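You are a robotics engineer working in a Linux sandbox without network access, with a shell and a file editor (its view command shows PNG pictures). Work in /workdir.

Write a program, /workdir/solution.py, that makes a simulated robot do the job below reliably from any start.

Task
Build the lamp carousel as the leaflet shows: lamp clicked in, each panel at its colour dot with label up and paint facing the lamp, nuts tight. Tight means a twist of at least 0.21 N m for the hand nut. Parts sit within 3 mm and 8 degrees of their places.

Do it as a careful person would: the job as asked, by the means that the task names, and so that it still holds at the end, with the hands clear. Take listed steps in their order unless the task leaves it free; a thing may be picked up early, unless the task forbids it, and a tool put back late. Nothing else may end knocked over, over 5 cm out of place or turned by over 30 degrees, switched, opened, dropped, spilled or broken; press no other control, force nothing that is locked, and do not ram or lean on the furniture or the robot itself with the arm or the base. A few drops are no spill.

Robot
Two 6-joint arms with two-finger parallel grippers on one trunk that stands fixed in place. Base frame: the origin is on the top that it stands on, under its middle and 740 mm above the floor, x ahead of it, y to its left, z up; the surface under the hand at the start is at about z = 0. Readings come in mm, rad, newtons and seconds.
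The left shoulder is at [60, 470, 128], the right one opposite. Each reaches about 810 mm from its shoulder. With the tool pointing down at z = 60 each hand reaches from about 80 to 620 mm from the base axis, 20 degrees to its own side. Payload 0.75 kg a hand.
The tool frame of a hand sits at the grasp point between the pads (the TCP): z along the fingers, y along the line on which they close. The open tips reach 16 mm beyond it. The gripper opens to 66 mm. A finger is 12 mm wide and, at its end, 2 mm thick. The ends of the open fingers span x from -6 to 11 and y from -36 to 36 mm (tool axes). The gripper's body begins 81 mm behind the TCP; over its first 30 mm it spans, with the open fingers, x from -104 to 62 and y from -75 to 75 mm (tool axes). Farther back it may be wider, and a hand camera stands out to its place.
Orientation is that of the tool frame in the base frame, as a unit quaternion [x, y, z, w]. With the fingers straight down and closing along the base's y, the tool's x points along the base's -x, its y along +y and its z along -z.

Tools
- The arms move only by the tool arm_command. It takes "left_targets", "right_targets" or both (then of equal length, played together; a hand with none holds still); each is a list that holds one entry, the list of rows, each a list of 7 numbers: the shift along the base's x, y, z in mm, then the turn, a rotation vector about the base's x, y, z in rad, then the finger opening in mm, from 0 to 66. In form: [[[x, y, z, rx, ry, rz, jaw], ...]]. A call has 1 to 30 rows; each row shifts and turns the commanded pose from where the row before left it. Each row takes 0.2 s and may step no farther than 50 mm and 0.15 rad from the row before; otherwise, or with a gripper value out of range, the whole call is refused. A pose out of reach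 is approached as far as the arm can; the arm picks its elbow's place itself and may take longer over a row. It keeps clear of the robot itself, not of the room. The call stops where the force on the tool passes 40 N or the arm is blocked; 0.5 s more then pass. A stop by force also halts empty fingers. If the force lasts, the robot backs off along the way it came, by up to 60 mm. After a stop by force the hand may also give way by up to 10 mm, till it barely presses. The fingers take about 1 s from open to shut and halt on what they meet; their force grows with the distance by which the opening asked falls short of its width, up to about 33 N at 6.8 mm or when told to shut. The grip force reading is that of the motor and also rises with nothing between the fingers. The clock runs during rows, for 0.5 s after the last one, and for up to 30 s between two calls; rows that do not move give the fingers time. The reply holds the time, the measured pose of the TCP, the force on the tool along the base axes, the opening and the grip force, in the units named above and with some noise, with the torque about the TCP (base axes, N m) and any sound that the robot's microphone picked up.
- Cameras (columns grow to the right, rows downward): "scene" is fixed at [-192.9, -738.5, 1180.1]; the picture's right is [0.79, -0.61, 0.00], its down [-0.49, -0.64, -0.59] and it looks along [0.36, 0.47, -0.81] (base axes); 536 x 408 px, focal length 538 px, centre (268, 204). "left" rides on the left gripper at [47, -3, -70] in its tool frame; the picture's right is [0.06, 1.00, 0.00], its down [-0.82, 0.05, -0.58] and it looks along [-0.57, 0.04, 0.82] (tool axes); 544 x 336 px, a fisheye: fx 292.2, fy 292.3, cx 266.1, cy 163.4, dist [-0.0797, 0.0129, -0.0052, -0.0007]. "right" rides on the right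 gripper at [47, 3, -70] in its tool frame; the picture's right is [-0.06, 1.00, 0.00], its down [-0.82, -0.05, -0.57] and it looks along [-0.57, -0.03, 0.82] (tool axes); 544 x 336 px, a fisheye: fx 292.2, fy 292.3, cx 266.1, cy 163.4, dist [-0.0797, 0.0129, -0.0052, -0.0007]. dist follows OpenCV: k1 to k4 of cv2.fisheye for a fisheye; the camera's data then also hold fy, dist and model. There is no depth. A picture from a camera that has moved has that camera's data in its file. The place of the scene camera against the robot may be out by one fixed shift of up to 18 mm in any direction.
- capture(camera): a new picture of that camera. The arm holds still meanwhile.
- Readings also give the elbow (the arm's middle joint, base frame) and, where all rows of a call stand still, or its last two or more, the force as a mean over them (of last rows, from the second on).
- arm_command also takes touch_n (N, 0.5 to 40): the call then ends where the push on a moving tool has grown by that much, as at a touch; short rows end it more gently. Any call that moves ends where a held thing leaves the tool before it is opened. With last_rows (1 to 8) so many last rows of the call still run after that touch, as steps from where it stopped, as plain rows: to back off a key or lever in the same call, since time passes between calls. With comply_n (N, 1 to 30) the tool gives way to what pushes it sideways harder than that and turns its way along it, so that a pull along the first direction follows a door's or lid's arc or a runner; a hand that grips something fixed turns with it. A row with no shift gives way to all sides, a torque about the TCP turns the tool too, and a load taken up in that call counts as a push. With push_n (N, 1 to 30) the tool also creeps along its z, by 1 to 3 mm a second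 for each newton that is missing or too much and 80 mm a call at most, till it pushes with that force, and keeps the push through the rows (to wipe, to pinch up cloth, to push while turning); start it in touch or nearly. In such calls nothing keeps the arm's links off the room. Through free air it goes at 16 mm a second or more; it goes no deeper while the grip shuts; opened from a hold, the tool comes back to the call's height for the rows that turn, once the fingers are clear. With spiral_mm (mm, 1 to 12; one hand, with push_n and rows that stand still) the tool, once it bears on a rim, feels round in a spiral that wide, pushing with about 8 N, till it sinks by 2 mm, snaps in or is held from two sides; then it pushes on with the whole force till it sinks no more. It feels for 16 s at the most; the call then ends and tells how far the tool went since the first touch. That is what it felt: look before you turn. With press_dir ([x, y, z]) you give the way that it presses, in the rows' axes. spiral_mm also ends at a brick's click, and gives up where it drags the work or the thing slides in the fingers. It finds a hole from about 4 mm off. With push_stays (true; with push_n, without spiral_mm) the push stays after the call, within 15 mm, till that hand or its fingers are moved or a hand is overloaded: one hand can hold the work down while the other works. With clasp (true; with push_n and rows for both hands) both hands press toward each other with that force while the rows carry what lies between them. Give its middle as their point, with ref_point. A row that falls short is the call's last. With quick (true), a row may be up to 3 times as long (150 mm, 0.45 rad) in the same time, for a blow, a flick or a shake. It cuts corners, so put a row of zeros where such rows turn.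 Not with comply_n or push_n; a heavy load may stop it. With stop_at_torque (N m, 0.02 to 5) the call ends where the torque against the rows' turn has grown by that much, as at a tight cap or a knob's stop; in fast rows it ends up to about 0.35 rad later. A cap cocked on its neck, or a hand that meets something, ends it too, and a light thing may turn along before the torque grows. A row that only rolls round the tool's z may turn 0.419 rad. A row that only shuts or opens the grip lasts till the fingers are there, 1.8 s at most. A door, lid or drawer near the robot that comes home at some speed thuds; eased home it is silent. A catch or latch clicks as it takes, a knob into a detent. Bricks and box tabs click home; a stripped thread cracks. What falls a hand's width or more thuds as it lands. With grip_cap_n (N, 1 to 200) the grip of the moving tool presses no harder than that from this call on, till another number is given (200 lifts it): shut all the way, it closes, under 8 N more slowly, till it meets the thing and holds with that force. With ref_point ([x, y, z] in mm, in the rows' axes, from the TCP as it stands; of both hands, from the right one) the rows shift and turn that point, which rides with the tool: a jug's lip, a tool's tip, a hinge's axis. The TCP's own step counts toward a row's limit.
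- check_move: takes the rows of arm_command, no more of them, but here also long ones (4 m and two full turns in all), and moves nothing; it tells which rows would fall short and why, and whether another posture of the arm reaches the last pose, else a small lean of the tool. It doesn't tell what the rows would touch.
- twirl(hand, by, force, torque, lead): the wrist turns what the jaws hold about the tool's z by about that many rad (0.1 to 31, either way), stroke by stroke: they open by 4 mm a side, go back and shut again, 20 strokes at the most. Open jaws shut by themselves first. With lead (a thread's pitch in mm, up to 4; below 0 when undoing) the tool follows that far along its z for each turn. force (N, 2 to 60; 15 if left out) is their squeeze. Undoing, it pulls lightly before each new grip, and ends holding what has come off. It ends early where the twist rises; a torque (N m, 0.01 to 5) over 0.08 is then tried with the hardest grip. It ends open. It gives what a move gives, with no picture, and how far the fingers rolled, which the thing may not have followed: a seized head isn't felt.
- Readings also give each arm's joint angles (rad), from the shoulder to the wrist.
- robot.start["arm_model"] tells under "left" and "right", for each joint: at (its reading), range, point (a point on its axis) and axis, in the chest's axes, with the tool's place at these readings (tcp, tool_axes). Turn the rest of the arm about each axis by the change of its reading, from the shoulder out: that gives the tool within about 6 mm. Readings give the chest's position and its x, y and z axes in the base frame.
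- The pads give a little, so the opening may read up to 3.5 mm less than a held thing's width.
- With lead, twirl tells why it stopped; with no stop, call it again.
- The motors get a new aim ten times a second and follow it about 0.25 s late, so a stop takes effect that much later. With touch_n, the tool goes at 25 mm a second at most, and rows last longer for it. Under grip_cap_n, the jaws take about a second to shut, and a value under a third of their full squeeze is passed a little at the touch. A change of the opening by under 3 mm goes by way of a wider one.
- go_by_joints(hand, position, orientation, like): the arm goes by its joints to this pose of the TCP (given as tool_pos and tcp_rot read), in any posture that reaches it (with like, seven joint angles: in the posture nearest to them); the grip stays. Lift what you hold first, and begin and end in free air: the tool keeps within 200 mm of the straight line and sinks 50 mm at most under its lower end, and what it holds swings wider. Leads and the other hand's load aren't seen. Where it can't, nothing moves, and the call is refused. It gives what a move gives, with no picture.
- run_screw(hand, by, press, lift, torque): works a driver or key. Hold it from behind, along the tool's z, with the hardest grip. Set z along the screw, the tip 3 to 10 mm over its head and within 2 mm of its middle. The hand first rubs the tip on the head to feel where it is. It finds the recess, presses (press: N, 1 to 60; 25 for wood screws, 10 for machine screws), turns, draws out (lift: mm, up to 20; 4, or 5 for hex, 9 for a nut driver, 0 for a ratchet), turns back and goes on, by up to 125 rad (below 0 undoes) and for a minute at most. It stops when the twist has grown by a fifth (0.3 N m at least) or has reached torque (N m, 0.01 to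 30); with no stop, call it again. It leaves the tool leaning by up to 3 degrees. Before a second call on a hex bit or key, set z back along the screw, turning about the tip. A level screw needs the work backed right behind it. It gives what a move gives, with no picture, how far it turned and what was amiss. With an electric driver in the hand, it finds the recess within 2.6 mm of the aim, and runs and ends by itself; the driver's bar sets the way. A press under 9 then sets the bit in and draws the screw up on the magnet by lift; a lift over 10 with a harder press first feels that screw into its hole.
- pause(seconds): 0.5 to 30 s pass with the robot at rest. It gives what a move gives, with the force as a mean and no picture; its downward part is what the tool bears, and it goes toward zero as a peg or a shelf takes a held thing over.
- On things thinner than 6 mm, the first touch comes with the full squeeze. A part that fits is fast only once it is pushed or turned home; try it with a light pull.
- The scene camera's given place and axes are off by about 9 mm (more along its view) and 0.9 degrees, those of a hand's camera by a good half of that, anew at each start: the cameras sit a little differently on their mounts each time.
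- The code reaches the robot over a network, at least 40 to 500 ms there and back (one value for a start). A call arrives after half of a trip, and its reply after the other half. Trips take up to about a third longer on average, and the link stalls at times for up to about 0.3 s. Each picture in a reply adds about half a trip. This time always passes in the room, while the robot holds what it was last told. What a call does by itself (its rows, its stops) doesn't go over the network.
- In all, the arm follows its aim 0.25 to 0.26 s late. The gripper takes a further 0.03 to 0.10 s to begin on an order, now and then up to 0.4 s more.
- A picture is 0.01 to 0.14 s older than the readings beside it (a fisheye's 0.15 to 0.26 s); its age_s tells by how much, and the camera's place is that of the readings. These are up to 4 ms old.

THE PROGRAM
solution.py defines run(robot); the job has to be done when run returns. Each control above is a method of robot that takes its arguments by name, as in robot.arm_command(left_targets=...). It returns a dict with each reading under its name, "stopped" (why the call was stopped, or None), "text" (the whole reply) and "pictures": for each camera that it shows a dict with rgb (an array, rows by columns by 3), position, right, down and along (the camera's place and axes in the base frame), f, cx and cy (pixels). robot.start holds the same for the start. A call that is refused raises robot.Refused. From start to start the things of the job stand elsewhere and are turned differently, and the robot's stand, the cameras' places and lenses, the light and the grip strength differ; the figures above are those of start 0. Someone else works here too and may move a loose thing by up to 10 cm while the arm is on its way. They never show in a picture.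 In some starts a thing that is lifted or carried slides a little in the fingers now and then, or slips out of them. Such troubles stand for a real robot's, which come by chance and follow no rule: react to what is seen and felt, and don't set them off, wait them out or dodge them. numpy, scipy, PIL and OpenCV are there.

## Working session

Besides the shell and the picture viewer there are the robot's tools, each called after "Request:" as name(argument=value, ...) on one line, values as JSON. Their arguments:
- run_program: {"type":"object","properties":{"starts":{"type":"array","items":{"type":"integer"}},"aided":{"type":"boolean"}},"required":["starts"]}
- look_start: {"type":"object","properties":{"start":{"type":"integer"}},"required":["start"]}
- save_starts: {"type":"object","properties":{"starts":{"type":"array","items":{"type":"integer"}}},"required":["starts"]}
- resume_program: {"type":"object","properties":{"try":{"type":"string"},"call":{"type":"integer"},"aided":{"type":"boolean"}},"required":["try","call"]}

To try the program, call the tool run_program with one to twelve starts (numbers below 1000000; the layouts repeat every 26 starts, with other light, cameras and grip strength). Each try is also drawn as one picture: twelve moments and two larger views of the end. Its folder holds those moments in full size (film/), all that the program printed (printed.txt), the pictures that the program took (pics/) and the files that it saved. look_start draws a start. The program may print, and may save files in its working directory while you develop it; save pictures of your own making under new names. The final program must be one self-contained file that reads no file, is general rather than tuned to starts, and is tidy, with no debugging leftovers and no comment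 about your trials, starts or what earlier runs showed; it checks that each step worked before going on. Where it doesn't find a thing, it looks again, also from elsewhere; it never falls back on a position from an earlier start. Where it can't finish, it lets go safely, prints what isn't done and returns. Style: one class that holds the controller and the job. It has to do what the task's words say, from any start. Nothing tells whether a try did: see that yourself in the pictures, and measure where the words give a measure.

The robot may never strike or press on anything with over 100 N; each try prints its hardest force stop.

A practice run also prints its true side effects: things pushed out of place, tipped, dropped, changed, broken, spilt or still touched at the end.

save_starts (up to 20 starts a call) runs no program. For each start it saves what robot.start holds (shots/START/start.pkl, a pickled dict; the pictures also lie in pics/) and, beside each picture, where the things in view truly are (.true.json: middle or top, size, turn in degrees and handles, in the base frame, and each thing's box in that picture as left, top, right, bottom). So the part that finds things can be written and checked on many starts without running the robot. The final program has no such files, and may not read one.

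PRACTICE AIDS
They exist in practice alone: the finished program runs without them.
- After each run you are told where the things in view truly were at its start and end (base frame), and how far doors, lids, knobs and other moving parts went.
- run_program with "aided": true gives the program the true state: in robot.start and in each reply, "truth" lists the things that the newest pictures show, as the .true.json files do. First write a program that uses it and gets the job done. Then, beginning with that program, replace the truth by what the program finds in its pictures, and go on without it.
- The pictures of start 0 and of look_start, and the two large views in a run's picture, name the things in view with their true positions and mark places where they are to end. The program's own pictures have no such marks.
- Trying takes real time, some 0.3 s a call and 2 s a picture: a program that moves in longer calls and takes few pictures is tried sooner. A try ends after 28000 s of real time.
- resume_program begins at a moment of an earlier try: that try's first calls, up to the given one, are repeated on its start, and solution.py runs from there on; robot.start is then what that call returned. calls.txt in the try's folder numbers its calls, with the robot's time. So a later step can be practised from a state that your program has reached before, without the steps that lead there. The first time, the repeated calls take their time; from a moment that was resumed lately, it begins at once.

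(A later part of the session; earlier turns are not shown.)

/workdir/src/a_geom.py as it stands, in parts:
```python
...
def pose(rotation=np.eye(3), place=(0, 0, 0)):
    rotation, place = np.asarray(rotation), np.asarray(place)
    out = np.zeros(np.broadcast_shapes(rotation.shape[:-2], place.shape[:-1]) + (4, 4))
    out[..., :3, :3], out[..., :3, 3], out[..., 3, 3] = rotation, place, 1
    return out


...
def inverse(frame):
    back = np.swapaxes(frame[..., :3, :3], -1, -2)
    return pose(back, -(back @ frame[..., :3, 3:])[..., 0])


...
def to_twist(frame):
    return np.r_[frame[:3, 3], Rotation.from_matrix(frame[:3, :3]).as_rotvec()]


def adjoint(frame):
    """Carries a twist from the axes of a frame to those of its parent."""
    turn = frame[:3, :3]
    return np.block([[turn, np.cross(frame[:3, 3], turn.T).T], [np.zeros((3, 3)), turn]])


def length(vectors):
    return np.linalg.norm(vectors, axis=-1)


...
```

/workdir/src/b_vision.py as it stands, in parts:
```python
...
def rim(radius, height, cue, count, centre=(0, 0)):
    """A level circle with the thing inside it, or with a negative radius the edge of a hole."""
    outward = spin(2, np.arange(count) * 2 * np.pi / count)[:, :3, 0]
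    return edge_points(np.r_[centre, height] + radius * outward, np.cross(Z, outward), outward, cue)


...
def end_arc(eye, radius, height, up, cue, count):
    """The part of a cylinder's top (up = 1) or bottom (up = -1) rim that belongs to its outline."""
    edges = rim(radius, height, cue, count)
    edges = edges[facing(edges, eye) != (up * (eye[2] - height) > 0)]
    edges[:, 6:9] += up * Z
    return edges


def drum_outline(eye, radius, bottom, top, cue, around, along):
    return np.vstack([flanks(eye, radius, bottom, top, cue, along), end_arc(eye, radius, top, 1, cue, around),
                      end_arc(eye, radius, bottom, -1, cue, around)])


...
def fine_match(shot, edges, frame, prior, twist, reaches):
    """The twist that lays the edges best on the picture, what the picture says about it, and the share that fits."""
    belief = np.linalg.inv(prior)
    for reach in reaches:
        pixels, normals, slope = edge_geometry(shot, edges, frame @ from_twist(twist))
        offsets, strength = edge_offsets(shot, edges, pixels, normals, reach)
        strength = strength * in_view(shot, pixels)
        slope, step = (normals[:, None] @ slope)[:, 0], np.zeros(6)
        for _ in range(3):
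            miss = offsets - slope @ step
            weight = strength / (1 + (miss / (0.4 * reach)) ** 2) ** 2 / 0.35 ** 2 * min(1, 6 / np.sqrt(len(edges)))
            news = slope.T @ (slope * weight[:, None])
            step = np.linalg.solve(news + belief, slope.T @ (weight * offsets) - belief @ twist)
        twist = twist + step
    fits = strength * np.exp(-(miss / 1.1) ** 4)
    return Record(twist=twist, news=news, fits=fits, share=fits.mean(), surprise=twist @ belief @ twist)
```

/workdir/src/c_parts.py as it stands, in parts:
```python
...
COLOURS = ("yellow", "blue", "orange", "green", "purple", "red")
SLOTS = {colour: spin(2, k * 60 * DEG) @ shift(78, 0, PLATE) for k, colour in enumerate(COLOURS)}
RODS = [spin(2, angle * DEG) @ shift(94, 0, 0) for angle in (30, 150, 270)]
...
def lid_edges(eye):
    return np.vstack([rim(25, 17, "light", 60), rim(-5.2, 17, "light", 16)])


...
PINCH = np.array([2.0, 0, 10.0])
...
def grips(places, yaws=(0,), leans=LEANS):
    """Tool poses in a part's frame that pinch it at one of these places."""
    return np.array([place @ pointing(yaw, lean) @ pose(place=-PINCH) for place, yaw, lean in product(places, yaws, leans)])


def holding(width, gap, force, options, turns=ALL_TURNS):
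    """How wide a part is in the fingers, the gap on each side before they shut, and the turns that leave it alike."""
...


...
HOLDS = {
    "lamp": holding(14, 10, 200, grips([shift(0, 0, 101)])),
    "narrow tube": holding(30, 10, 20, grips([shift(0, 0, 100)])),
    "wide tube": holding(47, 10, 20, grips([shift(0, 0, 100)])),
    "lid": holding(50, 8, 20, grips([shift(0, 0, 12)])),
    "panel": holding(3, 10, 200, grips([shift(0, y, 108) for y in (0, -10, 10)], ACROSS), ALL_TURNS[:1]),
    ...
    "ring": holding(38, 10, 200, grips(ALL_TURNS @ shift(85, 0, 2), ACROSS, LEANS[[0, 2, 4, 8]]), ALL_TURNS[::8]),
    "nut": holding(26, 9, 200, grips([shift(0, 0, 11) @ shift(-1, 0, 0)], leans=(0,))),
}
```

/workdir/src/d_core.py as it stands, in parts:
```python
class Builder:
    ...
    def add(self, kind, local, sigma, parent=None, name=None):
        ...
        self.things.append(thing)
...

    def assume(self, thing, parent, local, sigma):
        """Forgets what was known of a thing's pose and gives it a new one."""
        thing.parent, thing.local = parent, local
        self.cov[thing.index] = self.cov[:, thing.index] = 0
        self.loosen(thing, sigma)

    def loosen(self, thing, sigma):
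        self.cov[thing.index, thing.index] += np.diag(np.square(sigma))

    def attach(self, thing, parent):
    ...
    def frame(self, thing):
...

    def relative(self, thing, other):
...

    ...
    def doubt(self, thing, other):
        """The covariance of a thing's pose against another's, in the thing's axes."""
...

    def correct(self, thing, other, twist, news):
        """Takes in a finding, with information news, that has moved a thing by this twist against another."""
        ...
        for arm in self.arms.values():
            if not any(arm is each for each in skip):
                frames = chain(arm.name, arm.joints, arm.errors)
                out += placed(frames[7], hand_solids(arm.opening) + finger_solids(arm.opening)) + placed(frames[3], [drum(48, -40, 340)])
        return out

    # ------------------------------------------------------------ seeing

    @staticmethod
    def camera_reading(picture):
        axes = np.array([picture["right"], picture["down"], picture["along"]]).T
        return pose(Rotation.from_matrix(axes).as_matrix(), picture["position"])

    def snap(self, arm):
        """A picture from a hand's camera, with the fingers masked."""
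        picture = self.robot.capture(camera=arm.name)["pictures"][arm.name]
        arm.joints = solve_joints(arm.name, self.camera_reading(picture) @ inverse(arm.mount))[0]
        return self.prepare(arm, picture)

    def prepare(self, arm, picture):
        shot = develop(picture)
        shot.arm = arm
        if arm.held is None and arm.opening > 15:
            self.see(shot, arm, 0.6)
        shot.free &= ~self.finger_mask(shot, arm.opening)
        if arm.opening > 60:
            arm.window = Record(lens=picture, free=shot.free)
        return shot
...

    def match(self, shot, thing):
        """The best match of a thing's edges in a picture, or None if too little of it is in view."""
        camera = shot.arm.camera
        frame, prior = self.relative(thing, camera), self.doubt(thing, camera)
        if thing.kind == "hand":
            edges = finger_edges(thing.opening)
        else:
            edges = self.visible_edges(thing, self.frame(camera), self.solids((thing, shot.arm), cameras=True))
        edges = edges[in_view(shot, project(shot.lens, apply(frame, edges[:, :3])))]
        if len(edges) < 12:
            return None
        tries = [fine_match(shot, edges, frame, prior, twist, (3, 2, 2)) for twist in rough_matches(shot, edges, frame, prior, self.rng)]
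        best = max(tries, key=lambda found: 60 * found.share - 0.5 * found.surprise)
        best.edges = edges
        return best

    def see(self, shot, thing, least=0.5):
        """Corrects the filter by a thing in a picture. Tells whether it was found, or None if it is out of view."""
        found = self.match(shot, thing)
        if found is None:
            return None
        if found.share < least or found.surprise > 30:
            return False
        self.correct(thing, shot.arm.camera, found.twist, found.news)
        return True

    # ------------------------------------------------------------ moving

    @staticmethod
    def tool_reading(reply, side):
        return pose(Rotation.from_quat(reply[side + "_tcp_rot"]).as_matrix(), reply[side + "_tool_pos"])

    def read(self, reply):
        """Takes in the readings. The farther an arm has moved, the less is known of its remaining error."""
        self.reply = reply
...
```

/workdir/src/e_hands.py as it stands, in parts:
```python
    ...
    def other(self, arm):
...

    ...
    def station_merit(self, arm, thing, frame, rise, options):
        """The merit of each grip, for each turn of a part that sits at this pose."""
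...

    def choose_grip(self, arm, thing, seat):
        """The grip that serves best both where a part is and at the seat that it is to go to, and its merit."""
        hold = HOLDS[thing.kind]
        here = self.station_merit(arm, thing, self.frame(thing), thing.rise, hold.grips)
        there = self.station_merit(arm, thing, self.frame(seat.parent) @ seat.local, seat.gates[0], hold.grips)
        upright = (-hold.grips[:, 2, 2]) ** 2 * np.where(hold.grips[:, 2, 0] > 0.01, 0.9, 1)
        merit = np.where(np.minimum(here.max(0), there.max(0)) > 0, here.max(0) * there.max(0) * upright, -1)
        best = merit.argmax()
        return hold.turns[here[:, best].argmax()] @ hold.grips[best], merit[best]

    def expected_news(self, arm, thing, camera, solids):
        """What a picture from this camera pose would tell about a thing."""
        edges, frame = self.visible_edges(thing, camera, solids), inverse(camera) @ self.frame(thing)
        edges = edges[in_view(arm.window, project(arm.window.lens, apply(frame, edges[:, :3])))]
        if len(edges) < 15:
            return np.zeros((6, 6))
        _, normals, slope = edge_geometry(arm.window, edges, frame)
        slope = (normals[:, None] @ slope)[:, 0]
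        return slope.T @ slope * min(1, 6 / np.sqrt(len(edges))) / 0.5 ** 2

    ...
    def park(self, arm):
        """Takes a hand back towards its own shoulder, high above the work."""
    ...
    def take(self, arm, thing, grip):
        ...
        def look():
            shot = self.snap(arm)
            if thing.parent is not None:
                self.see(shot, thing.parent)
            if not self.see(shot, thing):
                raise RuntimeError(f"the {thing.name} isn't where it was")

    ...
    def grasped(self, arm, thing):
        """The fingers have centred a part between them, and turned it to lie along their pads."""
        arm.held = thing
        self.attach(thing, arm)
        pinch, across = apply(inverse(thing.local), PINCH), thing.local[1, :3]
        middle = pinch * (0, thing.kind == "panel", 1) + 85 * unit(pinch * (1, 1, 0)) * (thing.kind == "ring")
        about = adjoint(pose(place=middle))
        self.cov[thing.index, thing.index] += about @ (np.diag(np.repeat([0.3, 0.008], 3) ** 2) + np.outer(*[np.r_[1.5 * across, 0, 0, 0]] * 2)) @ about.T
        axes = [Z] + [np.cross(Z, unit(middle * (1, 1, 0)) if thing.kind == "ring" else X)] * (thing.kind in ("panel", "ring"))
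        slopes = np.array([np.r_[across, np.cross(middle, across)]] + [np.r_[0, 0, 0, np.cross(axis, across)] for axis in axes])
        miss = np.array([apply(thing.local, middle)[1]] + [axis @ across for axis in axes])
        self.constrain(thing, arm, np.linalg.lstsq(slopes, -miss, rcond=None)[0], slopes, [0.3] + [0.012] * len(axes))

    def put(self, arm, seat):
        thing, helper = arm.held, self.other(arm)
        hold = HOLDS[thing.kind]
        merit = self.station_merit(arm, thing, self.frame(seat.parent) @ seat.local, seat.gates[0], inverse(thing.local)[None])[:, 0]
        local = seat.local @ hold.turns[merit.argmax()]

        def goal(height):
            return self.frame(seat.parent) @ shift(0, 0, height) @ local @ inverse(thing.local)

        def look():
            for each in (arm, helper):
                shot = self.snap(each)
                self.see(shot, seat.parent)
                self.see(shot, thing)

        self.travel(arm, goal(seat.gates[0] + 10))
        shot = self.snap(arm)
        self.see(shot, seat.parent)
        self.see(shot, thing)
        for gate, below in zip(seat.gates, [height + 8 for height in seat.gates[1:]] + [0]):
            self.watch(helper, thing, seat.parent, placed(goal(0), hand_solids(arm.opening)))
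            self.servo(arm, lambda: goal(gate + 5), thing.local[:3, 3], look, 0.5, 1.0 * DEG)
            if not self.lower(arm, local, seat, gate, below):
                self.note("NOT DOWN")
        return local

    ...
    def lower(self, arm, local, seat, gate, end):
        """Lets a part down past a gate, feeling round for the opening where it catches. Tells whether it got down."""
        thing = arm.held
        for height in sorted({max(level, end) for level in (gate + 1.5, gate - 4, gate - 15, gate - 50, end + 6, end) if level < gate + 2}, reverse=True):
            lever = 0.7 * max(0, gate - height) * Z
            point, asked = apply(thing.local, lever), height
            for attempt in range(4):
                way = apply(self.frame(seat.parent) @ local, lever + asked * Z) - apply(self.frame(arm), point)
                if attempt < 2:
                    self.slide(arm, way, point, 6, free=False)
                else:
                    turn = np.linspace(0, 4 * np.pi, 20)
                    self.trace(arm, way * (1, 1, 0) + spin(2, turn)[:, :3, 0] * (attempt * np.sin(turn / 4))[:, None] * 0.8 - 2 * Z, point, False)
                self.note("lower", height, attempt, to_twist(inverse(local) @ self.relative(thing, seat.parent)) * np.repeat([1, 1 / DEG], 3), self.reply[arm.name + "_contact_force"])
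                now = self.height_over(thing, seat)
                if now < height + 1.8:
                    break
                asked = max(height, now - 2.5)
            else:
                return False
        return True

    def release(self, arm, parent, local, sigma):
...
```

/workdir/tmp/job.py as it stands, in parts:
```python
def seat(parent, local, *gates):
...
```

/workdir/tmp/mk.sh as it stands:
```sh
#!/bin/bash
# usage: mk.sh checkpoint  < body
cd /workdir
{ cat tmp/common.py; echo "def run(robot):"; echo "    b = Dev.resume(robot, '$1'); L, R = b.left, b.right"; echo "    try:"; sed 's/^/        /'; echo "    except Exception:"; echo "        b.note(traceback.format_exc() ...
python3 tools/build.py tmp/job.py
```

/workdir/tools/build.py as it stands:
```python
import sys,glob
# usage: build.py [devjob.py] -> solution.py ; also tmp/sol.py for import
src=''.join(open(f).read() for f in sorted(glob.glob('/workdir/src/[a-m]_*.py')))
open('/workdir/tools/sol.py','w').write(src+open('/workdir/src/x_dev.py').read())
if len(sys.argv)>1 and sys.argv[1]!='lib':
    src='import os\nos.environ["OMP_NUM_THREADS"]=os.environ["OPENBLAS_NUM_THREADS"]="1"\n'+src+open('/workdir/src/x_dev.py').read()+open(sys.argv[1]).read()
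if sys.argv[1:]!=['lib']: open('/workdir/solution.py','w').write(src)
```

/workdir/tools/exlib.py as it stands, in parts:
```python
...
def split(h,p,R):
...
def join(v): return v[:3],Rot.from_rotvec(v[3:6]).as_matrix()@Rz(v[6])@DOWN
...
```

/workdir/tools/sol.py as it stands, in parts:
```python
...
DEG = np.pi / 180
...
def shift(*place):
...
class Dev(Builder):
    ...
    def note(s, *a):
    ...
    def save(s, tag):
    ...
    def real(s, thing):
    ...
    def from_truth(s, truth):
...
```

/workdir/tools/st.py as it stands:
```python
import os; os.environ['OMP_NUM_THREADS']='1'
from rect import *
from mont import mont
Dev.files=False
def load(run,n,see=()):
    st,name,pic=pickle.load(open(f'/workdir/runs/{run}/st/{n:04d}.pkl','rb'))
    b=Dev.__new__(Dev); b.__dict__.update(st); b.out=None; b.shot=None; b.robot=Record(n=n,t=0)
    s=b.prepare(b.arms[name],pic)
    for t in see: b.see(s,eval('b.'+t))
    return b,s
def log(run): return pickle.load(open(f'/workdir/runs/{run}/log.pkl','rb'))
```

View /workdir/tmp/m.png

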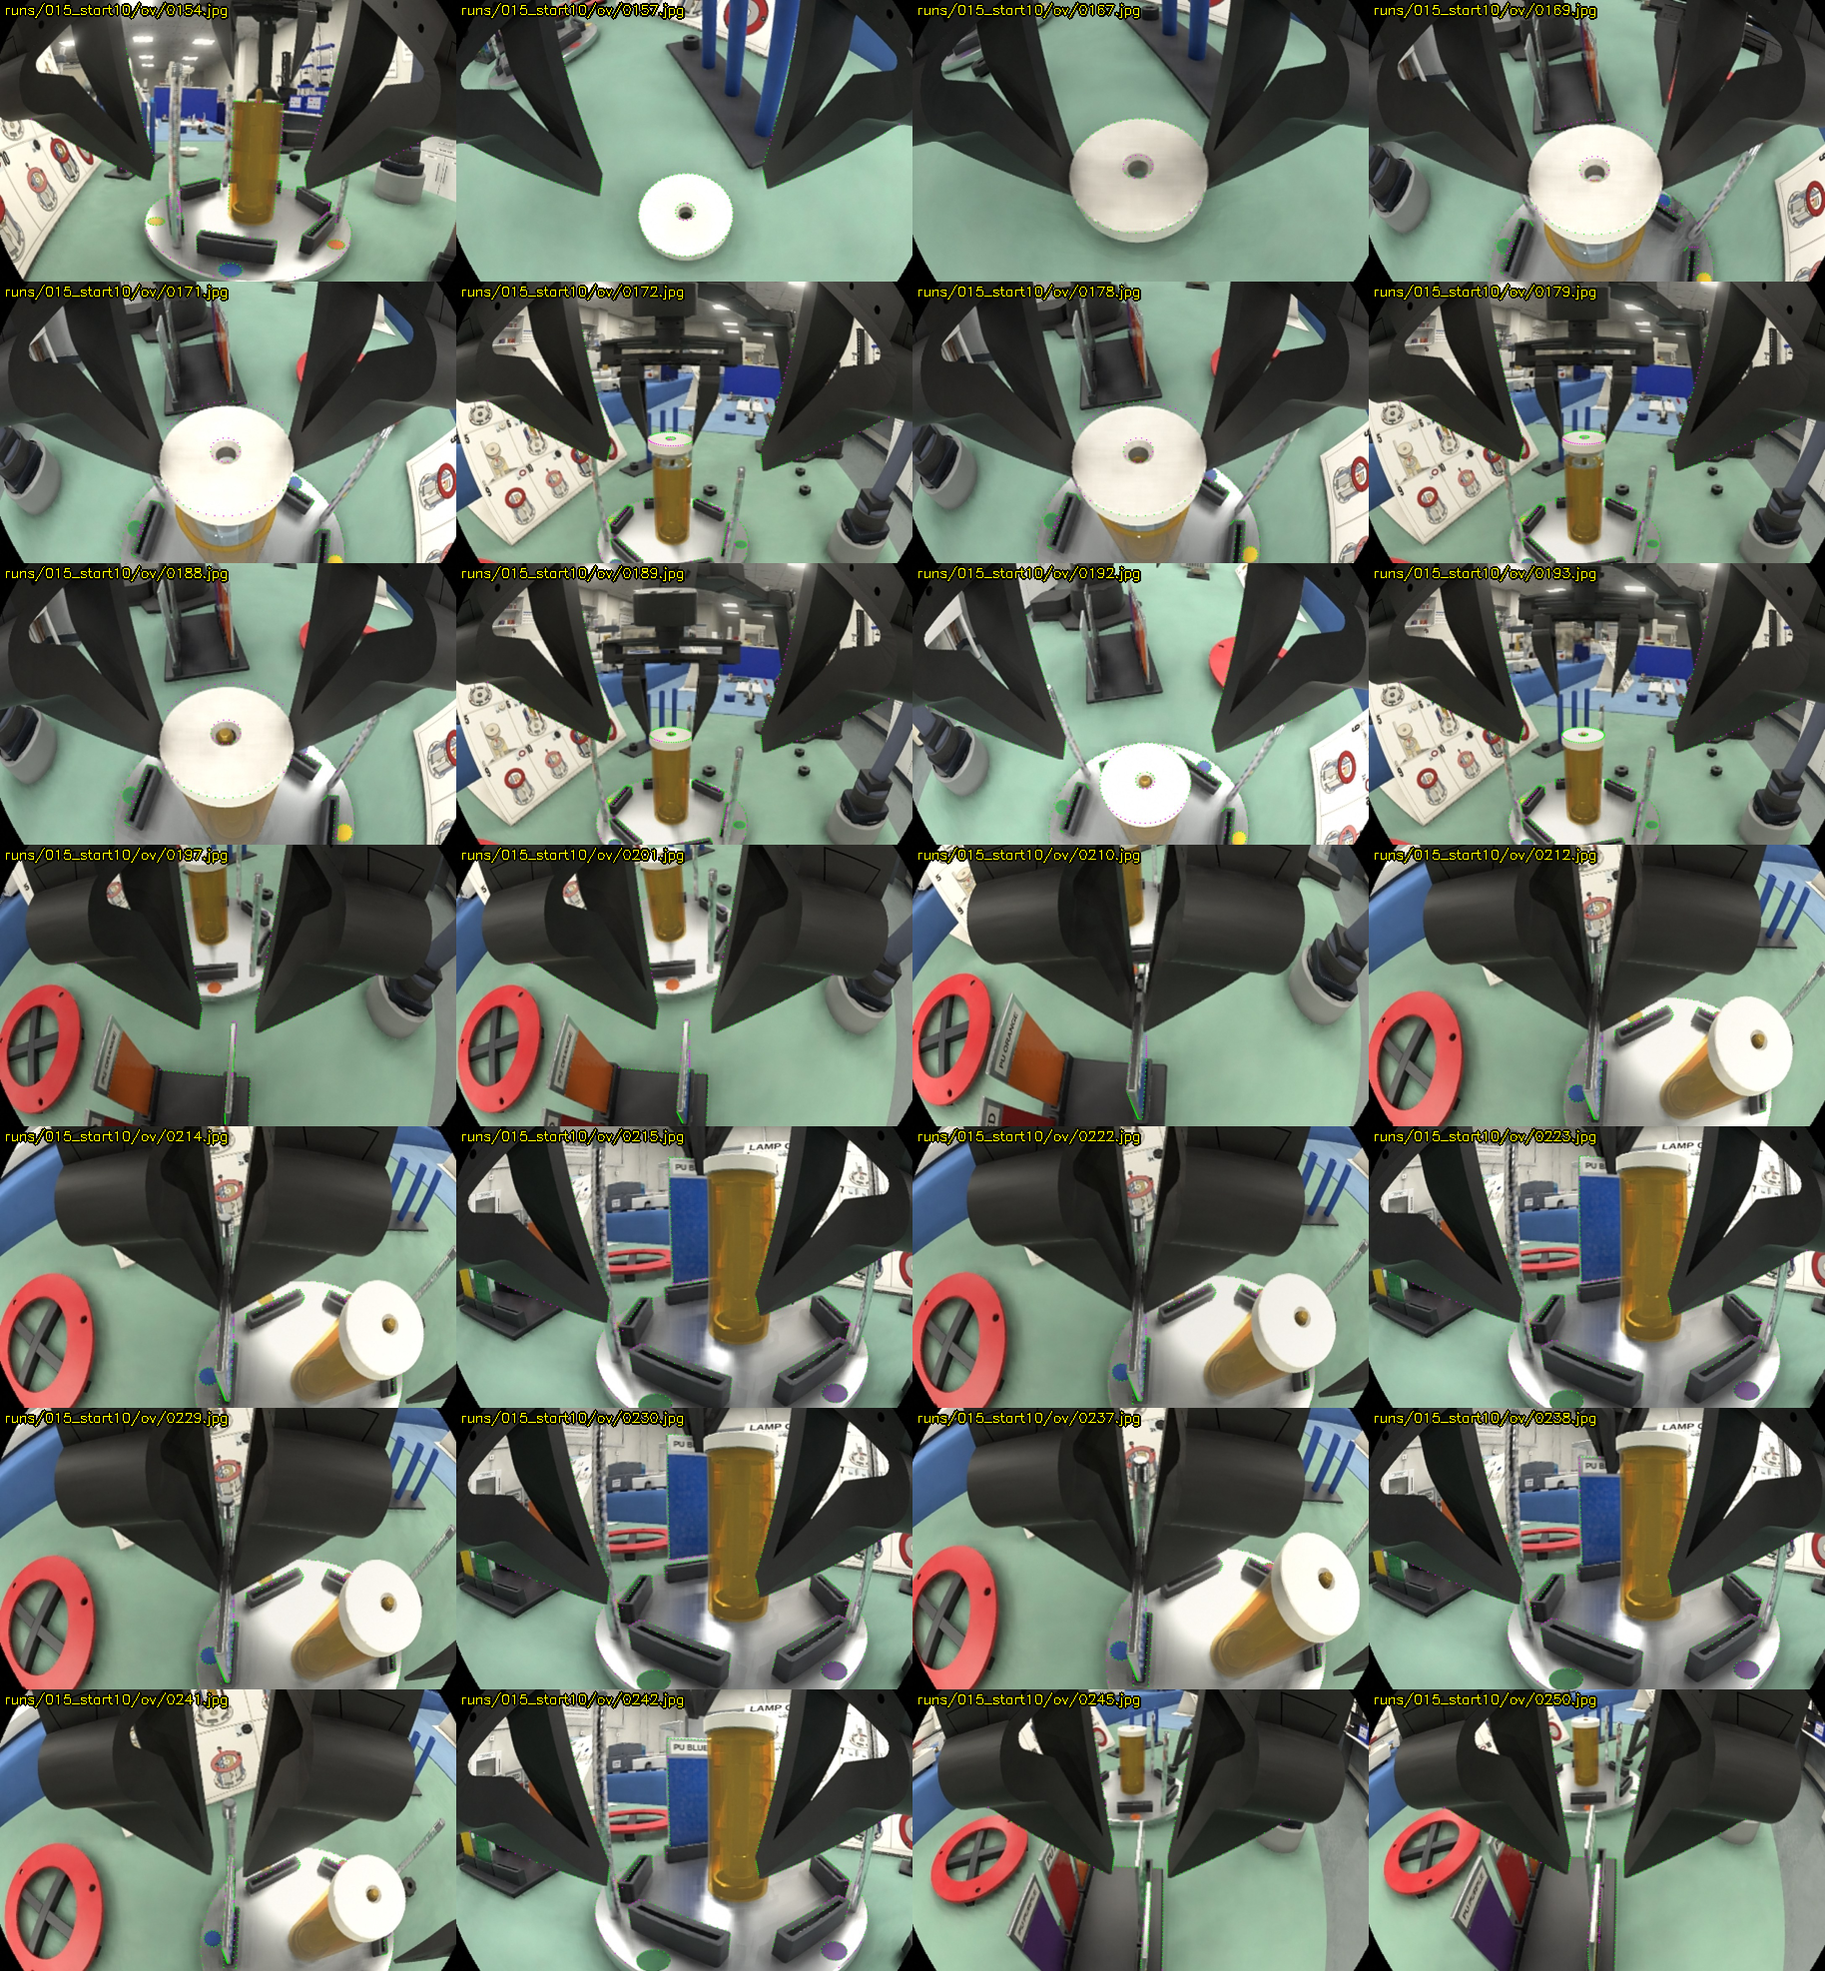

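```bash
cd /workdir && python3 - <<'E'
s=open('src/c_parts.py').read()
s=s.replace('''    return np.vstack([rim(25, 17, "light", 60), rim(-5.2, 17, "light", 16)])''','''    return np.vstack([drum_outline(eye, 24.8, 7.3, 16.8, ("light", "dull"), 60, 3), end_arc(eye, 4.4, 16, -1, "dark", 16)])''')
s=s.replace('''    "nut": holding(26, 9, 200, grips([shift(0, 0, 11) @ shift(-1, 0, 0)], leans=(0,))),''','''    "nut": holding(26, 9, 200, grips([shift(-1, 0, 10)])),''')
open('src/c_parts.py','w').write(s)
s=open('src/e_hands.py').read()
a=s.index('    def choose_grip'); b=s.index('    def expected_news')
s=s[:a]+'''    def plan(self, thing, seat, stops=(), least=0.25):
        """The next move that brings a part to a seat, by way of one of the stops if need be: merit, arm, grip and seat."""
        hold = HOLDS[thing.kind]
        lean = np.arccos(np.clip(-hold.grips[:, 2, 2], -1, 1))
        upright = np.cos(lean) ** 2 * np.where(hold.grips[:, 2, 0] > 0.01, 0.9, 1)

        def merits(place):
            return [self.station_merit(arm, thing, self.frame(place.parent) @ place.local, place.gates[0], hold.grips)
                    * np.exp(-(lean / place.lean) ** 2) for arm in self.arms.values()]

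        def hop(start, end, place):
            moves = []
            for arm, here, there in zip(self.arms.values(), start, end):
                merit = np.maximum(here.max(0), 0) * np.maximum(there.max(0), 0) * upright
                best = merit.argmax()
                moves.append(Record(merit=merit[best], arm=arm, grip=hold.turns[here[:, best].argmax()] @ hold.grips[best], seat=place))
            return max(moves, key=lambda move: move.merit)

        start, end = merits(seat_on(None, self.frame(thing), thing.rise)), merits(seat)
        moves = [hop(start, end, seat)]
        for stop in stops if moves[0].merit < least else ():
            middle = merits(stop)
            moves.append(hop(start, middle, stop))
            moves[-1].merit = 0.6 * min(moves[-1].merit, hop(middle, end, seat).merit)
        return max(moves, key=lambda move: move.merit)

'''+s[b:]
open('src/e_hands.py','w').write(s)
s=open('src/c_parts.py').read()
s+='''

def seat_on(parent, local, *gates, lean=np.inf):
    """A place for a part: the heights at which it has to pass an opening on its way down, and how far the tool may lean."""
    return Record(parent=parent, local=local, gates=gates, lean=lean)
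'''
open('src/c_parts.py','w').write(s)
E
python3 tools/build.py lib; cat > tools/layouts.py <<'E'
from st import *
import json
def layout(s):
    st=pickle.load(open(f'/workdir/shots/{s}/start.pkl','rb')); th={}
    for c in ['scene','left','right']:
        for t in json.load(open(f'/workdir/shots/{s}/pics/000_{c}.true.json'))['things']: th[(t['name'],tuple(t['centre']))]=t
    return st,list(th.values())
E
cat > tmp/feas.py <<'E'
import sys; sys.path.insert(0,'tools')
from layouts import *
Dev.quiet=True
def lean(g): return round(np.arcsin(-g[2,0])/DEG)
for s in range(int(sys.argv[1]),26,2):
    st,tr=layout(s); b=Dev(Record(start=st))
    try: b.from_truth(tr)
    except KeyError as e: print(s,'missing',e); continue
    t0=time.time(); out=[]
    def do(thing,seat,stops=()):
        o=thing.name[:3]+':'
        for k in range(3):
            m=b.plan(thing,seat,stops); g=HOLDS[thing.kind]; o+=f"{m.arm.name[0].upper()}{round(np.arccos(-m.grip[2,2]+-1e-9)/DEG)}({m.merit:.2f})"
            thing.parent,thing.local,thing.rise=m.seat.parent,m.seat.local,m.seat.gates[0]
            if m.seat is seat: break
        out.append(o)
    B=b.base
    do(b.lamp,seat_on(B,shift(0,0,16),14)); do(b.narrow,seat_on(B,shift(0,0,16),126)); do(b.wide,seat_on(B,shift(0,0,16),126)); do(b.lid,seat_on(B,shift(0,0,123),19))
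    free={c:seat_on(B,SLOTS[c],16) for c in COLOURS}
    for step in (('blue','yellow','red'),('orange','green','purple')):
        for c in sorted(step,key=lambda c:b.plan(b.panels[c],free[c]).merit): seat=free.pop(c); do(b.panels[c],seat,list(free.values()))
    rods=sorted([seat_on(B,r@shift(0,0,16),137) for r in RODS],key=lambda r:b.plan(b.spacers[0],r).merit)
    for k in range(3): do(b.spacers[k],rods[k],rods[k+1:])
    do(b.ring,seat_on(B,shift(0,0,138),15))
    for r in RODS:
        n=b.add('nut',shift(150,-200,0),np.ones(6)); n.rise=0
        do(n,seat_on(B,r@shift(0,0,146),7,lean=6*DEG),[seat_on(B,s_@shift(7,0,128),0) for s_ in SLOTS.values()])
    print(s,f'{time.time()-t0:.0f}s',' '.join(out),flush=True)
E
(python3 tmp/feas.py 0 > tmp/f0.txt &  python3 tmp/feas.py 1 > tmp/f1.txt; wait; cat tmp/f0.txt tmp/f1.txt | sort -n | sed 's/(0\./(./g')
```

```text
0 7s lam:R0(1.00) nar:R8(.98) wid:R8(.98) lid:R0(.40) red:L0(.59)R0(.98) yel:L0(.96) blu:L0(.98) pur:L10(.74) gre:L0(.83) ora:L0(.90) spa:R24(.31) spa:R16(.49) spa:R0(.66) rin:L0(.87) nut:R0(.13)L0(.29) nut:R0(.17) nut:R0(.28)
1 9s lam:R0(1.00) nar:R16(.92) wid:R16(.92) lid:R0(.36) red:L16(.50)R8(.95) yel:L16(.80) blu:L0(.97) pur:L16(.75) ora:L0(.89) gre:L0(.89) spa:R40(.24) spa:R24(.47) spa:R0(.64) rin:L0(.87) nut:R0(.02)L8(.04) nut:R0(.13)L0(.27) nut:R0(.29)
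2 9s lam:R0(1.00) nar:R8(.98) wid:R8(.98) lid:R0(.40) red:L16(.54)R0(.98) yel:L16(.50) blu:L0(.99) gre:L0(.42) pur:L20(.67) ora:L0(.90) spa:R32(.30) spa:R16(.56) spa:R0(.67) rin:L0(.87) nut:R0(.08)L0(.13) nut:R0(.18) nut:R0(.21)
3 8s lam:R0(1.00) nar:R8(.96) wid:R8(.96) lid:R0(.38) red:L16(.52)R8(.96) yel:L16(.80) blu:L0(.99) pur:L24(.66) gre:L0(.81) ora:L0(.90) spa:R32(.28) spa:R16(.53) spa:R0(.67) rin:L0(.87) nut:R0(.02)L8(.04) nut:R0(.20) nut:R0(.28)
4 8s lam:R0(1.00) nar:R16(.92) wid:R16(.91) lid:R0(.38) red:L16(.53)R8(.92) yel:L16(.89) blu:L0(.99) pur:L20(.66) gre:L0(.79) ora:L0(.90) spa:R40(.23) spa:R16(.48) spa:R0(.64) rin:L0(.87) nut:R16(.06)L0(.10) nut:R0(.16) nut:R0(.29)
5 8s lam:R0(1.00) nar:R16(.92) wid:R16(.92) lid:R0(.39) red:L8(.54)R8(.96) yel:L8(.90) blu:L0(.98) pur:L16(.75) gre:L0(.83) ora:L0(.90) spa:R40(.25) spa:R24(.47) spa:R0(.65) rin:L0(.87) nut:R0(.11)L0(.18) nut:R0(.13)L0(.29) nut:R0(.29)
6 8s lam:R8(.98) nar:R24(.83) wid:R24(.83) lid:R8(.36) blu:L0(.84) yel:L0(.97) red:L0(1.00) ora:L20(.46) gre:L20(.71) pur:L8(.93) spa:R40(.25) spa:R32(.32) spa:R16(.59) rin:L0(.88) nut:R0(.13)L0(.29) nut:R0(.29) nut:R0(.13)L0(.21)
7 7s lam:R0(1.00) nar:R8(.98) wid:R8(.98) lid:R0(.40) red:L8(.57)R0(.98) yel:L8(.94) blu:L0(.98) pur:L16(.68) gre:L0(.81) ora:L0(.89) spa:R24(.35) spa:R16(.56) spa:R0(.66) rin:L0(.87) nut:R0(.13)L0(.22) nut:R0(.27) nut:R0(.28)
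8 7s lam:R0(1.00) nar:L24(.83) wid:R8(.98) lid:R0(.40) blu:L0(.84) yel:L0(.96) red:L8(.97) gre:L30(.30)R0(.86) pur:L24(.33) ora:L8(.62) spa:R24(.35) spa:R24(.47) spa:R0(.65) rin:L0(.87) nut:R0(.11)L0(.29) nut:R0(.27) nut:R8(.03)
9 8s lam:R0(1.00) nar:L16(.92) wid:R8(.94) lid:R0(.40) red:L8(.57)R8(.96) yel:L8(.95) blu:L0(.99) pur:L16(.70) gre:L0(.80) ora:L0(.90) spa:R32(.28) spa:R16(.53) spa:R0(.67) rin:L0(.87) nut:R0(.13)L0(.21) nut:R0(.19) nut:R0(.28)
10 8s lam:R8(.98) nar:R16(.92) wid:R16(.92) lid:R8(.35) red:L16(.54)R16(.90) yel:L16(.91) blu:L0(.99) gre:L20(.51) pur:L20(.67) ora:L0(.92) spa:R40(.22) spa:R24(.47) spa:R0(.62) rin:L0(.87) nut:R0(.08)L0(.14) nut:R0(.13)L0(.29) nut:R0(.29)
11 7s lam:R8(.98) nar:R16(.92) wid:R16(.92) lid:R8(.36) red:L16(.61) yel:L0(.98) blu:L0(.99) gre:L0(.80) pur:L0(.84) ora:L0(.90) spa:R40(.25) spa:R24(.39) spa:R0(.61) rin:L0(.87) nut:R0(.10)L0(.29) nut:R0(.10)L0(.29) nut:R0(.29)
12 8s lam:R8(.98) nar:R16(.79) wid:R16(.92) lid:R8(.36) red:L16(.52)R16(.90) yel:L16(.87) blu:L0(.99) pur:L16(.75) gre:L0(.82) ora:L0(.91) spa:R40(.22) spa:R24(.47) spa:R0(.62) rin:L0(.87) nut:R0(.08)L0(.14) nut:R0(.13)L0(.29) nut:R0(.29)
13 7s lam:R16(.92) nar:R24(.83) wid:R24(.83) lid:R16(.29) red:L0(.46)R24(.76) yel:L0(.65) blu:L0(.99) gre:L20(.50) pur:L10(.73) ora:L0(.92) spa:R32(.20)L16(.35) spa:R32(.33) spa:R16(.58) rin:L0(.87) nut:R8(.09)L0(.29) nut:R8(.09)L0(.29) nut:R0(.29)
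14 5s lam:R0(1.00) nar:R8(.98) wid:R8(.98) lid:R0(.40) red:L0(.48)R0(.81) yel:L24(.74) blu:L8(.97) gre:L20(.26) pur:L30(.33) ora:L0(.91) spa:R32(.29) spa:R8(.57) spa:R0(.68) rin:L0(.84) nut:R8(.02) nut:R0(.28) nut:R0(.28)
15 6s lam:R0(1.00) nar:R8(.95) wid:R8(.96) lid:R0(.40) yel:L10(.46)R0(.86) blu:R24(.56) red:L24(.67) ora:L24(.66) pur:L8(.76) gre:L8(.89) spa:R40(.14) spa:R8(.57) spa:R0(.58) rin:L16(.71) nut:R0(.29) nut:R0(.00)L10(.00) nut:R0(.29)
16 6s lam:R8(.98) nar:R16(.92) wid:R16(.92) lid:R8(.35) red:L8(.48)R0(.79) yel:L16(.76) blu:L0(.98) pur:L30(.56) gre:L8(.79) ora:L0(.90) spa:R24(.18)L24(.30) spa:R24(.47) spa:R16(.57) rin:L0(.86) nut:R30(.02)L8(.03) nut:R0(.14) nut:R0(.29)
17 7s lam:R8(.98) nar:R16(.92) wid:R16(.92) lid:R8(.36) red:L16(.49)R16(.90) yel:L16(.82) blu:L0(.99) gre:L20(.58) pur:L20(.66) ora:L0(.92) spa:R40(.21) spa:R24(.47) spa:R0(.61) rin:L0(.87) nut:R16(.02)L8(.03) nut:R0(.13)L0(.26) nut:R0(.29)
18 7s lam:R0(1.00) nar:R16(.92) wid:R16(.68) lid:R0(.36) red:L16(.52)R16(.90) yel:L16(.85) blu:L0(.98) pur:L16(.70) gre:L0(.85) ora:L0(.89) spa:R40(.22) spa:R24(.47) spa:R0(.64) rin:L0(.87) nut:R0(.09)L0(.14) nut:R0(.13)L0(.27) nut:R0(.29)
19 7s lam:R0(1.00) nar:R16(.92) wid:R16(.75) lid:R0(.40) red:L16(.53)R8(.96) yel:L16(.89) blu:L0(.99) gre:L0(.60) pur:L16(.72) ora:L0(.92) spa:R32(.29) spa:R24(.47) spa:R0(.67) rin:L0(.87) nut:R16(.04)L0(.07) nut:R0(.13)L0(.29) nut:R0(.28)
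20 8s lam:R8(.98) nar:R16(.92) wid:R16(.92) lid:R8(.36) red:L24(.46)R16(.88) yel:L24(.78) blu:L0(.99) pur:L24(.57) gre:L8(.67) ora:L0(.91) spa:R40(.19) spa:R24(.47) spa:R0(.59) rin:L0(.86) nut:R0(.01)L8(.02) nut:R0(.13) nut:R0(.29)
21 7s lam:R8(.98) nar:R16(.92) wid:R16(.92) lid:R8(.36) red:L16(.53)R16(.90) yel:L16(.90) blu:L0(.99) gre:L0(.56) pur:L16(.72) ora:L0(.91) spa:R40(.22) spa:R24(.47) spa:R0(.62) rin:L0(.87) nut:R0(.08)L0(.14) nut:R0(.13)L0(.29) nut:R0(.29)
22 5s lam:R0(1.00) nar:R8(.98) wid:R10(.72) lid:R0(.40) blu:L20(.62) yel:L0(.78) red:L0(.92) ora:L16(.55)R8(.96) gre:L16(.90) pur:L0(.99) spa:R40(.22) spa:R16(.56) spa:R0(.66) rin:L0(.88) nut:R0(.28) nut:R0(.28) nut:R0(.13)L0(.27)
23 6s lam:R0(1.00) nar:R8(.98) wid:R8(.98) lid:R0(.40) red:L8(.57)R8(.96) yel:L8(.94) blu:L0(.98) pur:L20(.66) gre:L0(.80) ora:L0(.89) spa:R32(.28) spa:R16(.56) spa:R0(.67) rin:L0(.87) nut:R0(.11)L0(.18) nut:R0(.26) nut:R0(.28)
24 4s lam:R0(1.00) nar:R0(1.00) wid:R0(1.00) lid:R0(.40) yel:L32(.28) red:R32(.30) blu:L16(.89) pur:L24(.41)R0(.92) ora:L20(.64) gre:L16(.64) spa:R24(.39) spa:R0(.63) spa:R0(.68) rin:L16(.71) nut:R0(.17) nut:R0(.28) nut:R0(.28)
25 5s lam:R16(.92) nar:L16(.92) wid:R24(.83) lid:R16(.31) yel:L20(.63) blu:L10(.72) red:L0(.92) ora:L8(.46)R24(.76) gre:L8(.96) pur:L0(.99) spa:L40(.25) spa:R24(.34) spa:R16(.58) rin:L0(.88) nut:R0(.29) nut:R8(.01) nut:R8(.09)L0(.29)
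```

```bash
cd /workdir && python3 - <<'E'
s=open('src/a_geom.py').read()
s=s.replace('''def length(vectors):''','''def spread(*sigmas):
    return np.diag(np.square(sigmas))


def length(vectors):''')
open('src/a_geom.py','w').write(s)
s=open('src/d_core.py').read()
s=s.replace('''        self.loosen(thing, sigma)

    def loosen(self, thing, sigma):
        self.cov[thing.index, thing.index] += np.diag(np.square(sigma))
''','''        self.loosen(thing, spread(*sigma))

    def loosen(self, thing, doubt):
        self.cov[thing.index, thing.index] += doubt
''')
s=s.replace('''    def match(self, shot, thing):''','''    def match(self, shot, thing, slack=0):''').replace('''self.relative(thing, camera), self.doubt(thing, camera)
''','''self.relative(thing, camera), self.doubt(thing, camera) + slack
''')
a=s.index('    def see(self'); b=s.index('    # ------------------------------------------------------------ moving')
s=s[:a]+'''    def see(self, shot, thing, least=0.5, slack=None):
        """Corrects the filter by a thing in a picture, allowing for the slack if it fits much better so.

        Tells whether it was found, or None if it is out of view.
        """
        found = self.match(shot, thing)
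        if found is None:
            return None
        if slack is not None and (found.share < 0.7 or found.surprise > 14):
            wider = self.match(shot, thing, slack)
            if wider.share > least + 0.05 and wider.surprise < 16 and wider.score > found.score + 7:
                self.loosen(thing, slack)
                found = wider
        if found.share < least or found.surprise > 30:
            return False
        self.correct(thing, shot.arm.camera, found.twist, found.news)
        return True

'''+s[b:]
s=s.replace('''key=lambda found: 60 * found.share - 0.5 * found.surprise)''','''key=lambda found: found.score)''')
open('src/d_core.py','w').write(s)
s=open('src/b_vision.py').read()
s=s.replace('''    fits = strength * np.exp(-(miss / 1.1) ** 4)
    return Record(twist=twist, news=news, fits=fits, share=fits.mean(), surprise=twist @ belief @ twist)''','''    fits, surprise = strength * np.exp(-(miss / 1.1) ** 4), twist @ belief @ twist
    return Record(twist=twist, news=news, fits=fits, share=fits.mean(), surprise=surprise, score=60 * fits.mean() - 0.5 * surprise)''')
open('src/b_vision.py','w').write(s)
s=open('src/e_hands.py').read()
s=s.replace('''            if not self.see(shot, thing):
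''','''            if not self.see(shot, thing) and thing.parent is None:
''')
s=s.replace('''        about = adjoint(pose(place=middle))
        self.cov[thing.index, thing.index] += about @ (np.diag(np.repeat([0.3, 0.008], 3) ** 2) + np.outer(*[np.r_[1.5 * across, 0, 0, 0]] * 2)) @ about.T
''','''        self.loosen(thing, self.play(arm, 0.6, 1.5, 0.012, 0.03))
''')
s=s.replace('''    def put(self, arm, seat):''','''    @staticmethod
    def play(arm, along, across, pitch, roll):
        """Doubt about a held part: shifts along and across the pads, and turns within them and against them."""
        about = adjoint(inverse(arm.held.local) @ pose(place=PINCH))
        return about @ spread(along, across, along, roll, pitch, roll) @ about.T

    def check_load(self, arm, shot):
        """Finds the part that a hand holds in a picture; it may have slid."""
        self.loosen(arm.held, self.play(arm, 0.15, 0.1, 0.002, 0.001))
        return self.see(shot, arm.held, 0.45, self.play(arm, 3, 0.7, 0.05, 0.01))

    def put(self, arm, seat):''')
s=s.replace('''                self.see(shot, seat.parent)
                self.see(shot, thing)
''','''                self.see(shot, seat.parent)
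                self.check_load(arm, shot)
''').replace('''        self.see(shot, seat.parent)
        self.see(shot, thing)
''','''        self.see(shot, seat.parent)
        self.check_load(arm, shot)
''')
s=s.replace('''        for height in sorted({max(level, end) for level in (gate + 1.5, gate - 4, gate - 15, gate - 50, end + 6, end) if level < gate + 2}, reverse=True):
''','''        for height in [level for level in (gate + 1.5, gate - 4, gate - 17, gate - 45, gate - 85) if level > end + 4] + [end]:
''')
open('src/e_hands.py','w').write(s)
E
cat > tmp/common.py <<'E'

def carry(b, thing, seat, stops=()):
    for k in range(3):
        m = b.plan(thing, seat, stops); arm = m.arm; st = m.seat
        b.note('=== ', thing.name, arm.name, 'merit', m.merit, 'lean', np.arccos(-m.grip[2, 2] - 1e-9) / DEG, 'final' if st is seat else 'relay')
        b.park(b.other(arm))
        b.take(arm, thing, m.grip)
        b.check_load(arm, b.snap(arm))
        local = b.put(arm, st)
        b.note('seated', to_twist(inverse(local) @ b.relative(thing, b.base)) * np.repeat([1, 1 / DEG], 3))
        b.release(arm, b.base, local, (0.6, 0.6, 1, 0.01, 0.02, 0.01))
        thing.rise = st.gates[0]
        s = b.snap(b.other(arm)); b.see(s, b.base); b.see(s, thing)
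        b.note('left', to_twist(inverse(local) @ b.relative(thing, b.base)) * np.repeat([1, 1 / DEG], 3)); b.real(thing)
        b.save(thing.name.split()[0] + str(b.robot.n))
        if st is seat: return

E
tmp/mk.sh 015_start10/ck_blue.pkl <<'E'
B = b.base
free = {c: seat_on(B, SLOTS[c], 16) for c in COLOURS if c != 'blue'}
for c in ('red', 'yellow', 'green', 'purple', 'orange'):
    seat = free.pop(c); carry(b, b.panels[c], seat, list(free.values()))
rods = sorted([seat_on(B, r @ shift(0, 0, 16), 137) for r in RODS], key=lambda r: b.plan(b.spacers[0], r).merit)
for k in range(3): carry(b, b.spacers[k], rods[k], rods[k + 1:])
carry(b, b.ring, seat_on(B, shift(0, 0, 138), 15))
E
```

```text
(no output)
```

Request:
resume_program(try="015_start10", call=242, aided=true)

```text
start 10: the program ran to its end; ended at 393 s after 17 calls; force stops 0; side effects: xen red is still touched; picture: runs/016_start10/film.png
truly, at the start (base frame, mm): carousel base middle [285.0, 0.0, 77.0], turned -90.0 degrees; red exposure panel middle [210.0, 282.0, 68.0], turned -68.0 degrees; yellow exposure panel middle [116.0, 311.0, 68.0], turned -68.0 degrees; blue exposure panel middle [162.0, 196.0, 68.0], turned -68.0 degrees; orange exposure panel middle [233.0, 225.0, 68.0], turned -68.0 degrees; green exposure panel middle [143.0, 255.0, 68.0], turned -68.0 degrees; purple exposure panel middle [186.0, 339.0, 68.0], turned -68.0 degrees; narrow filter tube middle [458.0, -107.0, 57.0], turned -32.0 degrees; wide filter tube middle [278.0, -231.0, 57.0], turned 157.0 degrees; filter lid middle [297.0, -370.0, 9.0], turned -53.0 degrees; spacer tube middle [423.0, -257.0, 67.0], turned -111.0 degrees; spacer tube middle [404.0, -306.0, 67.0], turned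 -111.0 degrees; spacer tube middle [386.0, -354.0, 67.0], turned -111.0 degrees; top ring middle [435.0, 285.0, 17.0], turned -89.0 degrees; xenon lamp middle [441.0, -208.0, 69.0], turned -111.0 degrees; hand nut middle [257.0, -155.0, 8.0], turned -57.0 degrees
truly, at the end (base frame, mm): carousel base middle [285.0, 0.0, 77.0], turned -90.0 degrees; red exposure panel middle [358.0, -6.0, 97.0], turned -89.0 degrees; yellow exposure panel middle [116.0, 312.0, 68.0], turned -68.0 degrees; blue exposure panel middle [323.0, 68.0, 76.0], turned -30.0 degrees; orange exposure panel middle [231.0, 225.0, 68.0], turned -68.0 degrees; green exposure panel middle [142.0, 256.0, 68.0], turned -68.0 degrees; purple exposure panel middle [186.0, 341.0, 68.0], turned -68.0 degrees; narrow filter tube middle [285.0, 0.0, 73.0], turned -14.0 degrees; wide filter tube middle [285.0, 0.0, 73.0], turned 166.0 degrees; filter lid middle [297.0, -364.0, 9.0], turned -75.0 degrees; spacer tube middle [423.0, -257.0, 67.0], turned -111.0 degrees; spacer tube middle [404.0, -306.0, 67.0], turned -111.0 degrees; spacer tube middle [386.0, -354.0, 67.0], turned -111.0 degrees; top ring middle [435.0, 285.0, 17.0], turned -89.0 degrees; xenon lamp middle [285.0, 0.0, 79.0], turned -90.0 degrees; hand nut middle [257.0, -155.0, 8.0], turned -57.0 degrees
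^
Refused: row 1 steps farther than a row can; nothing moved
```

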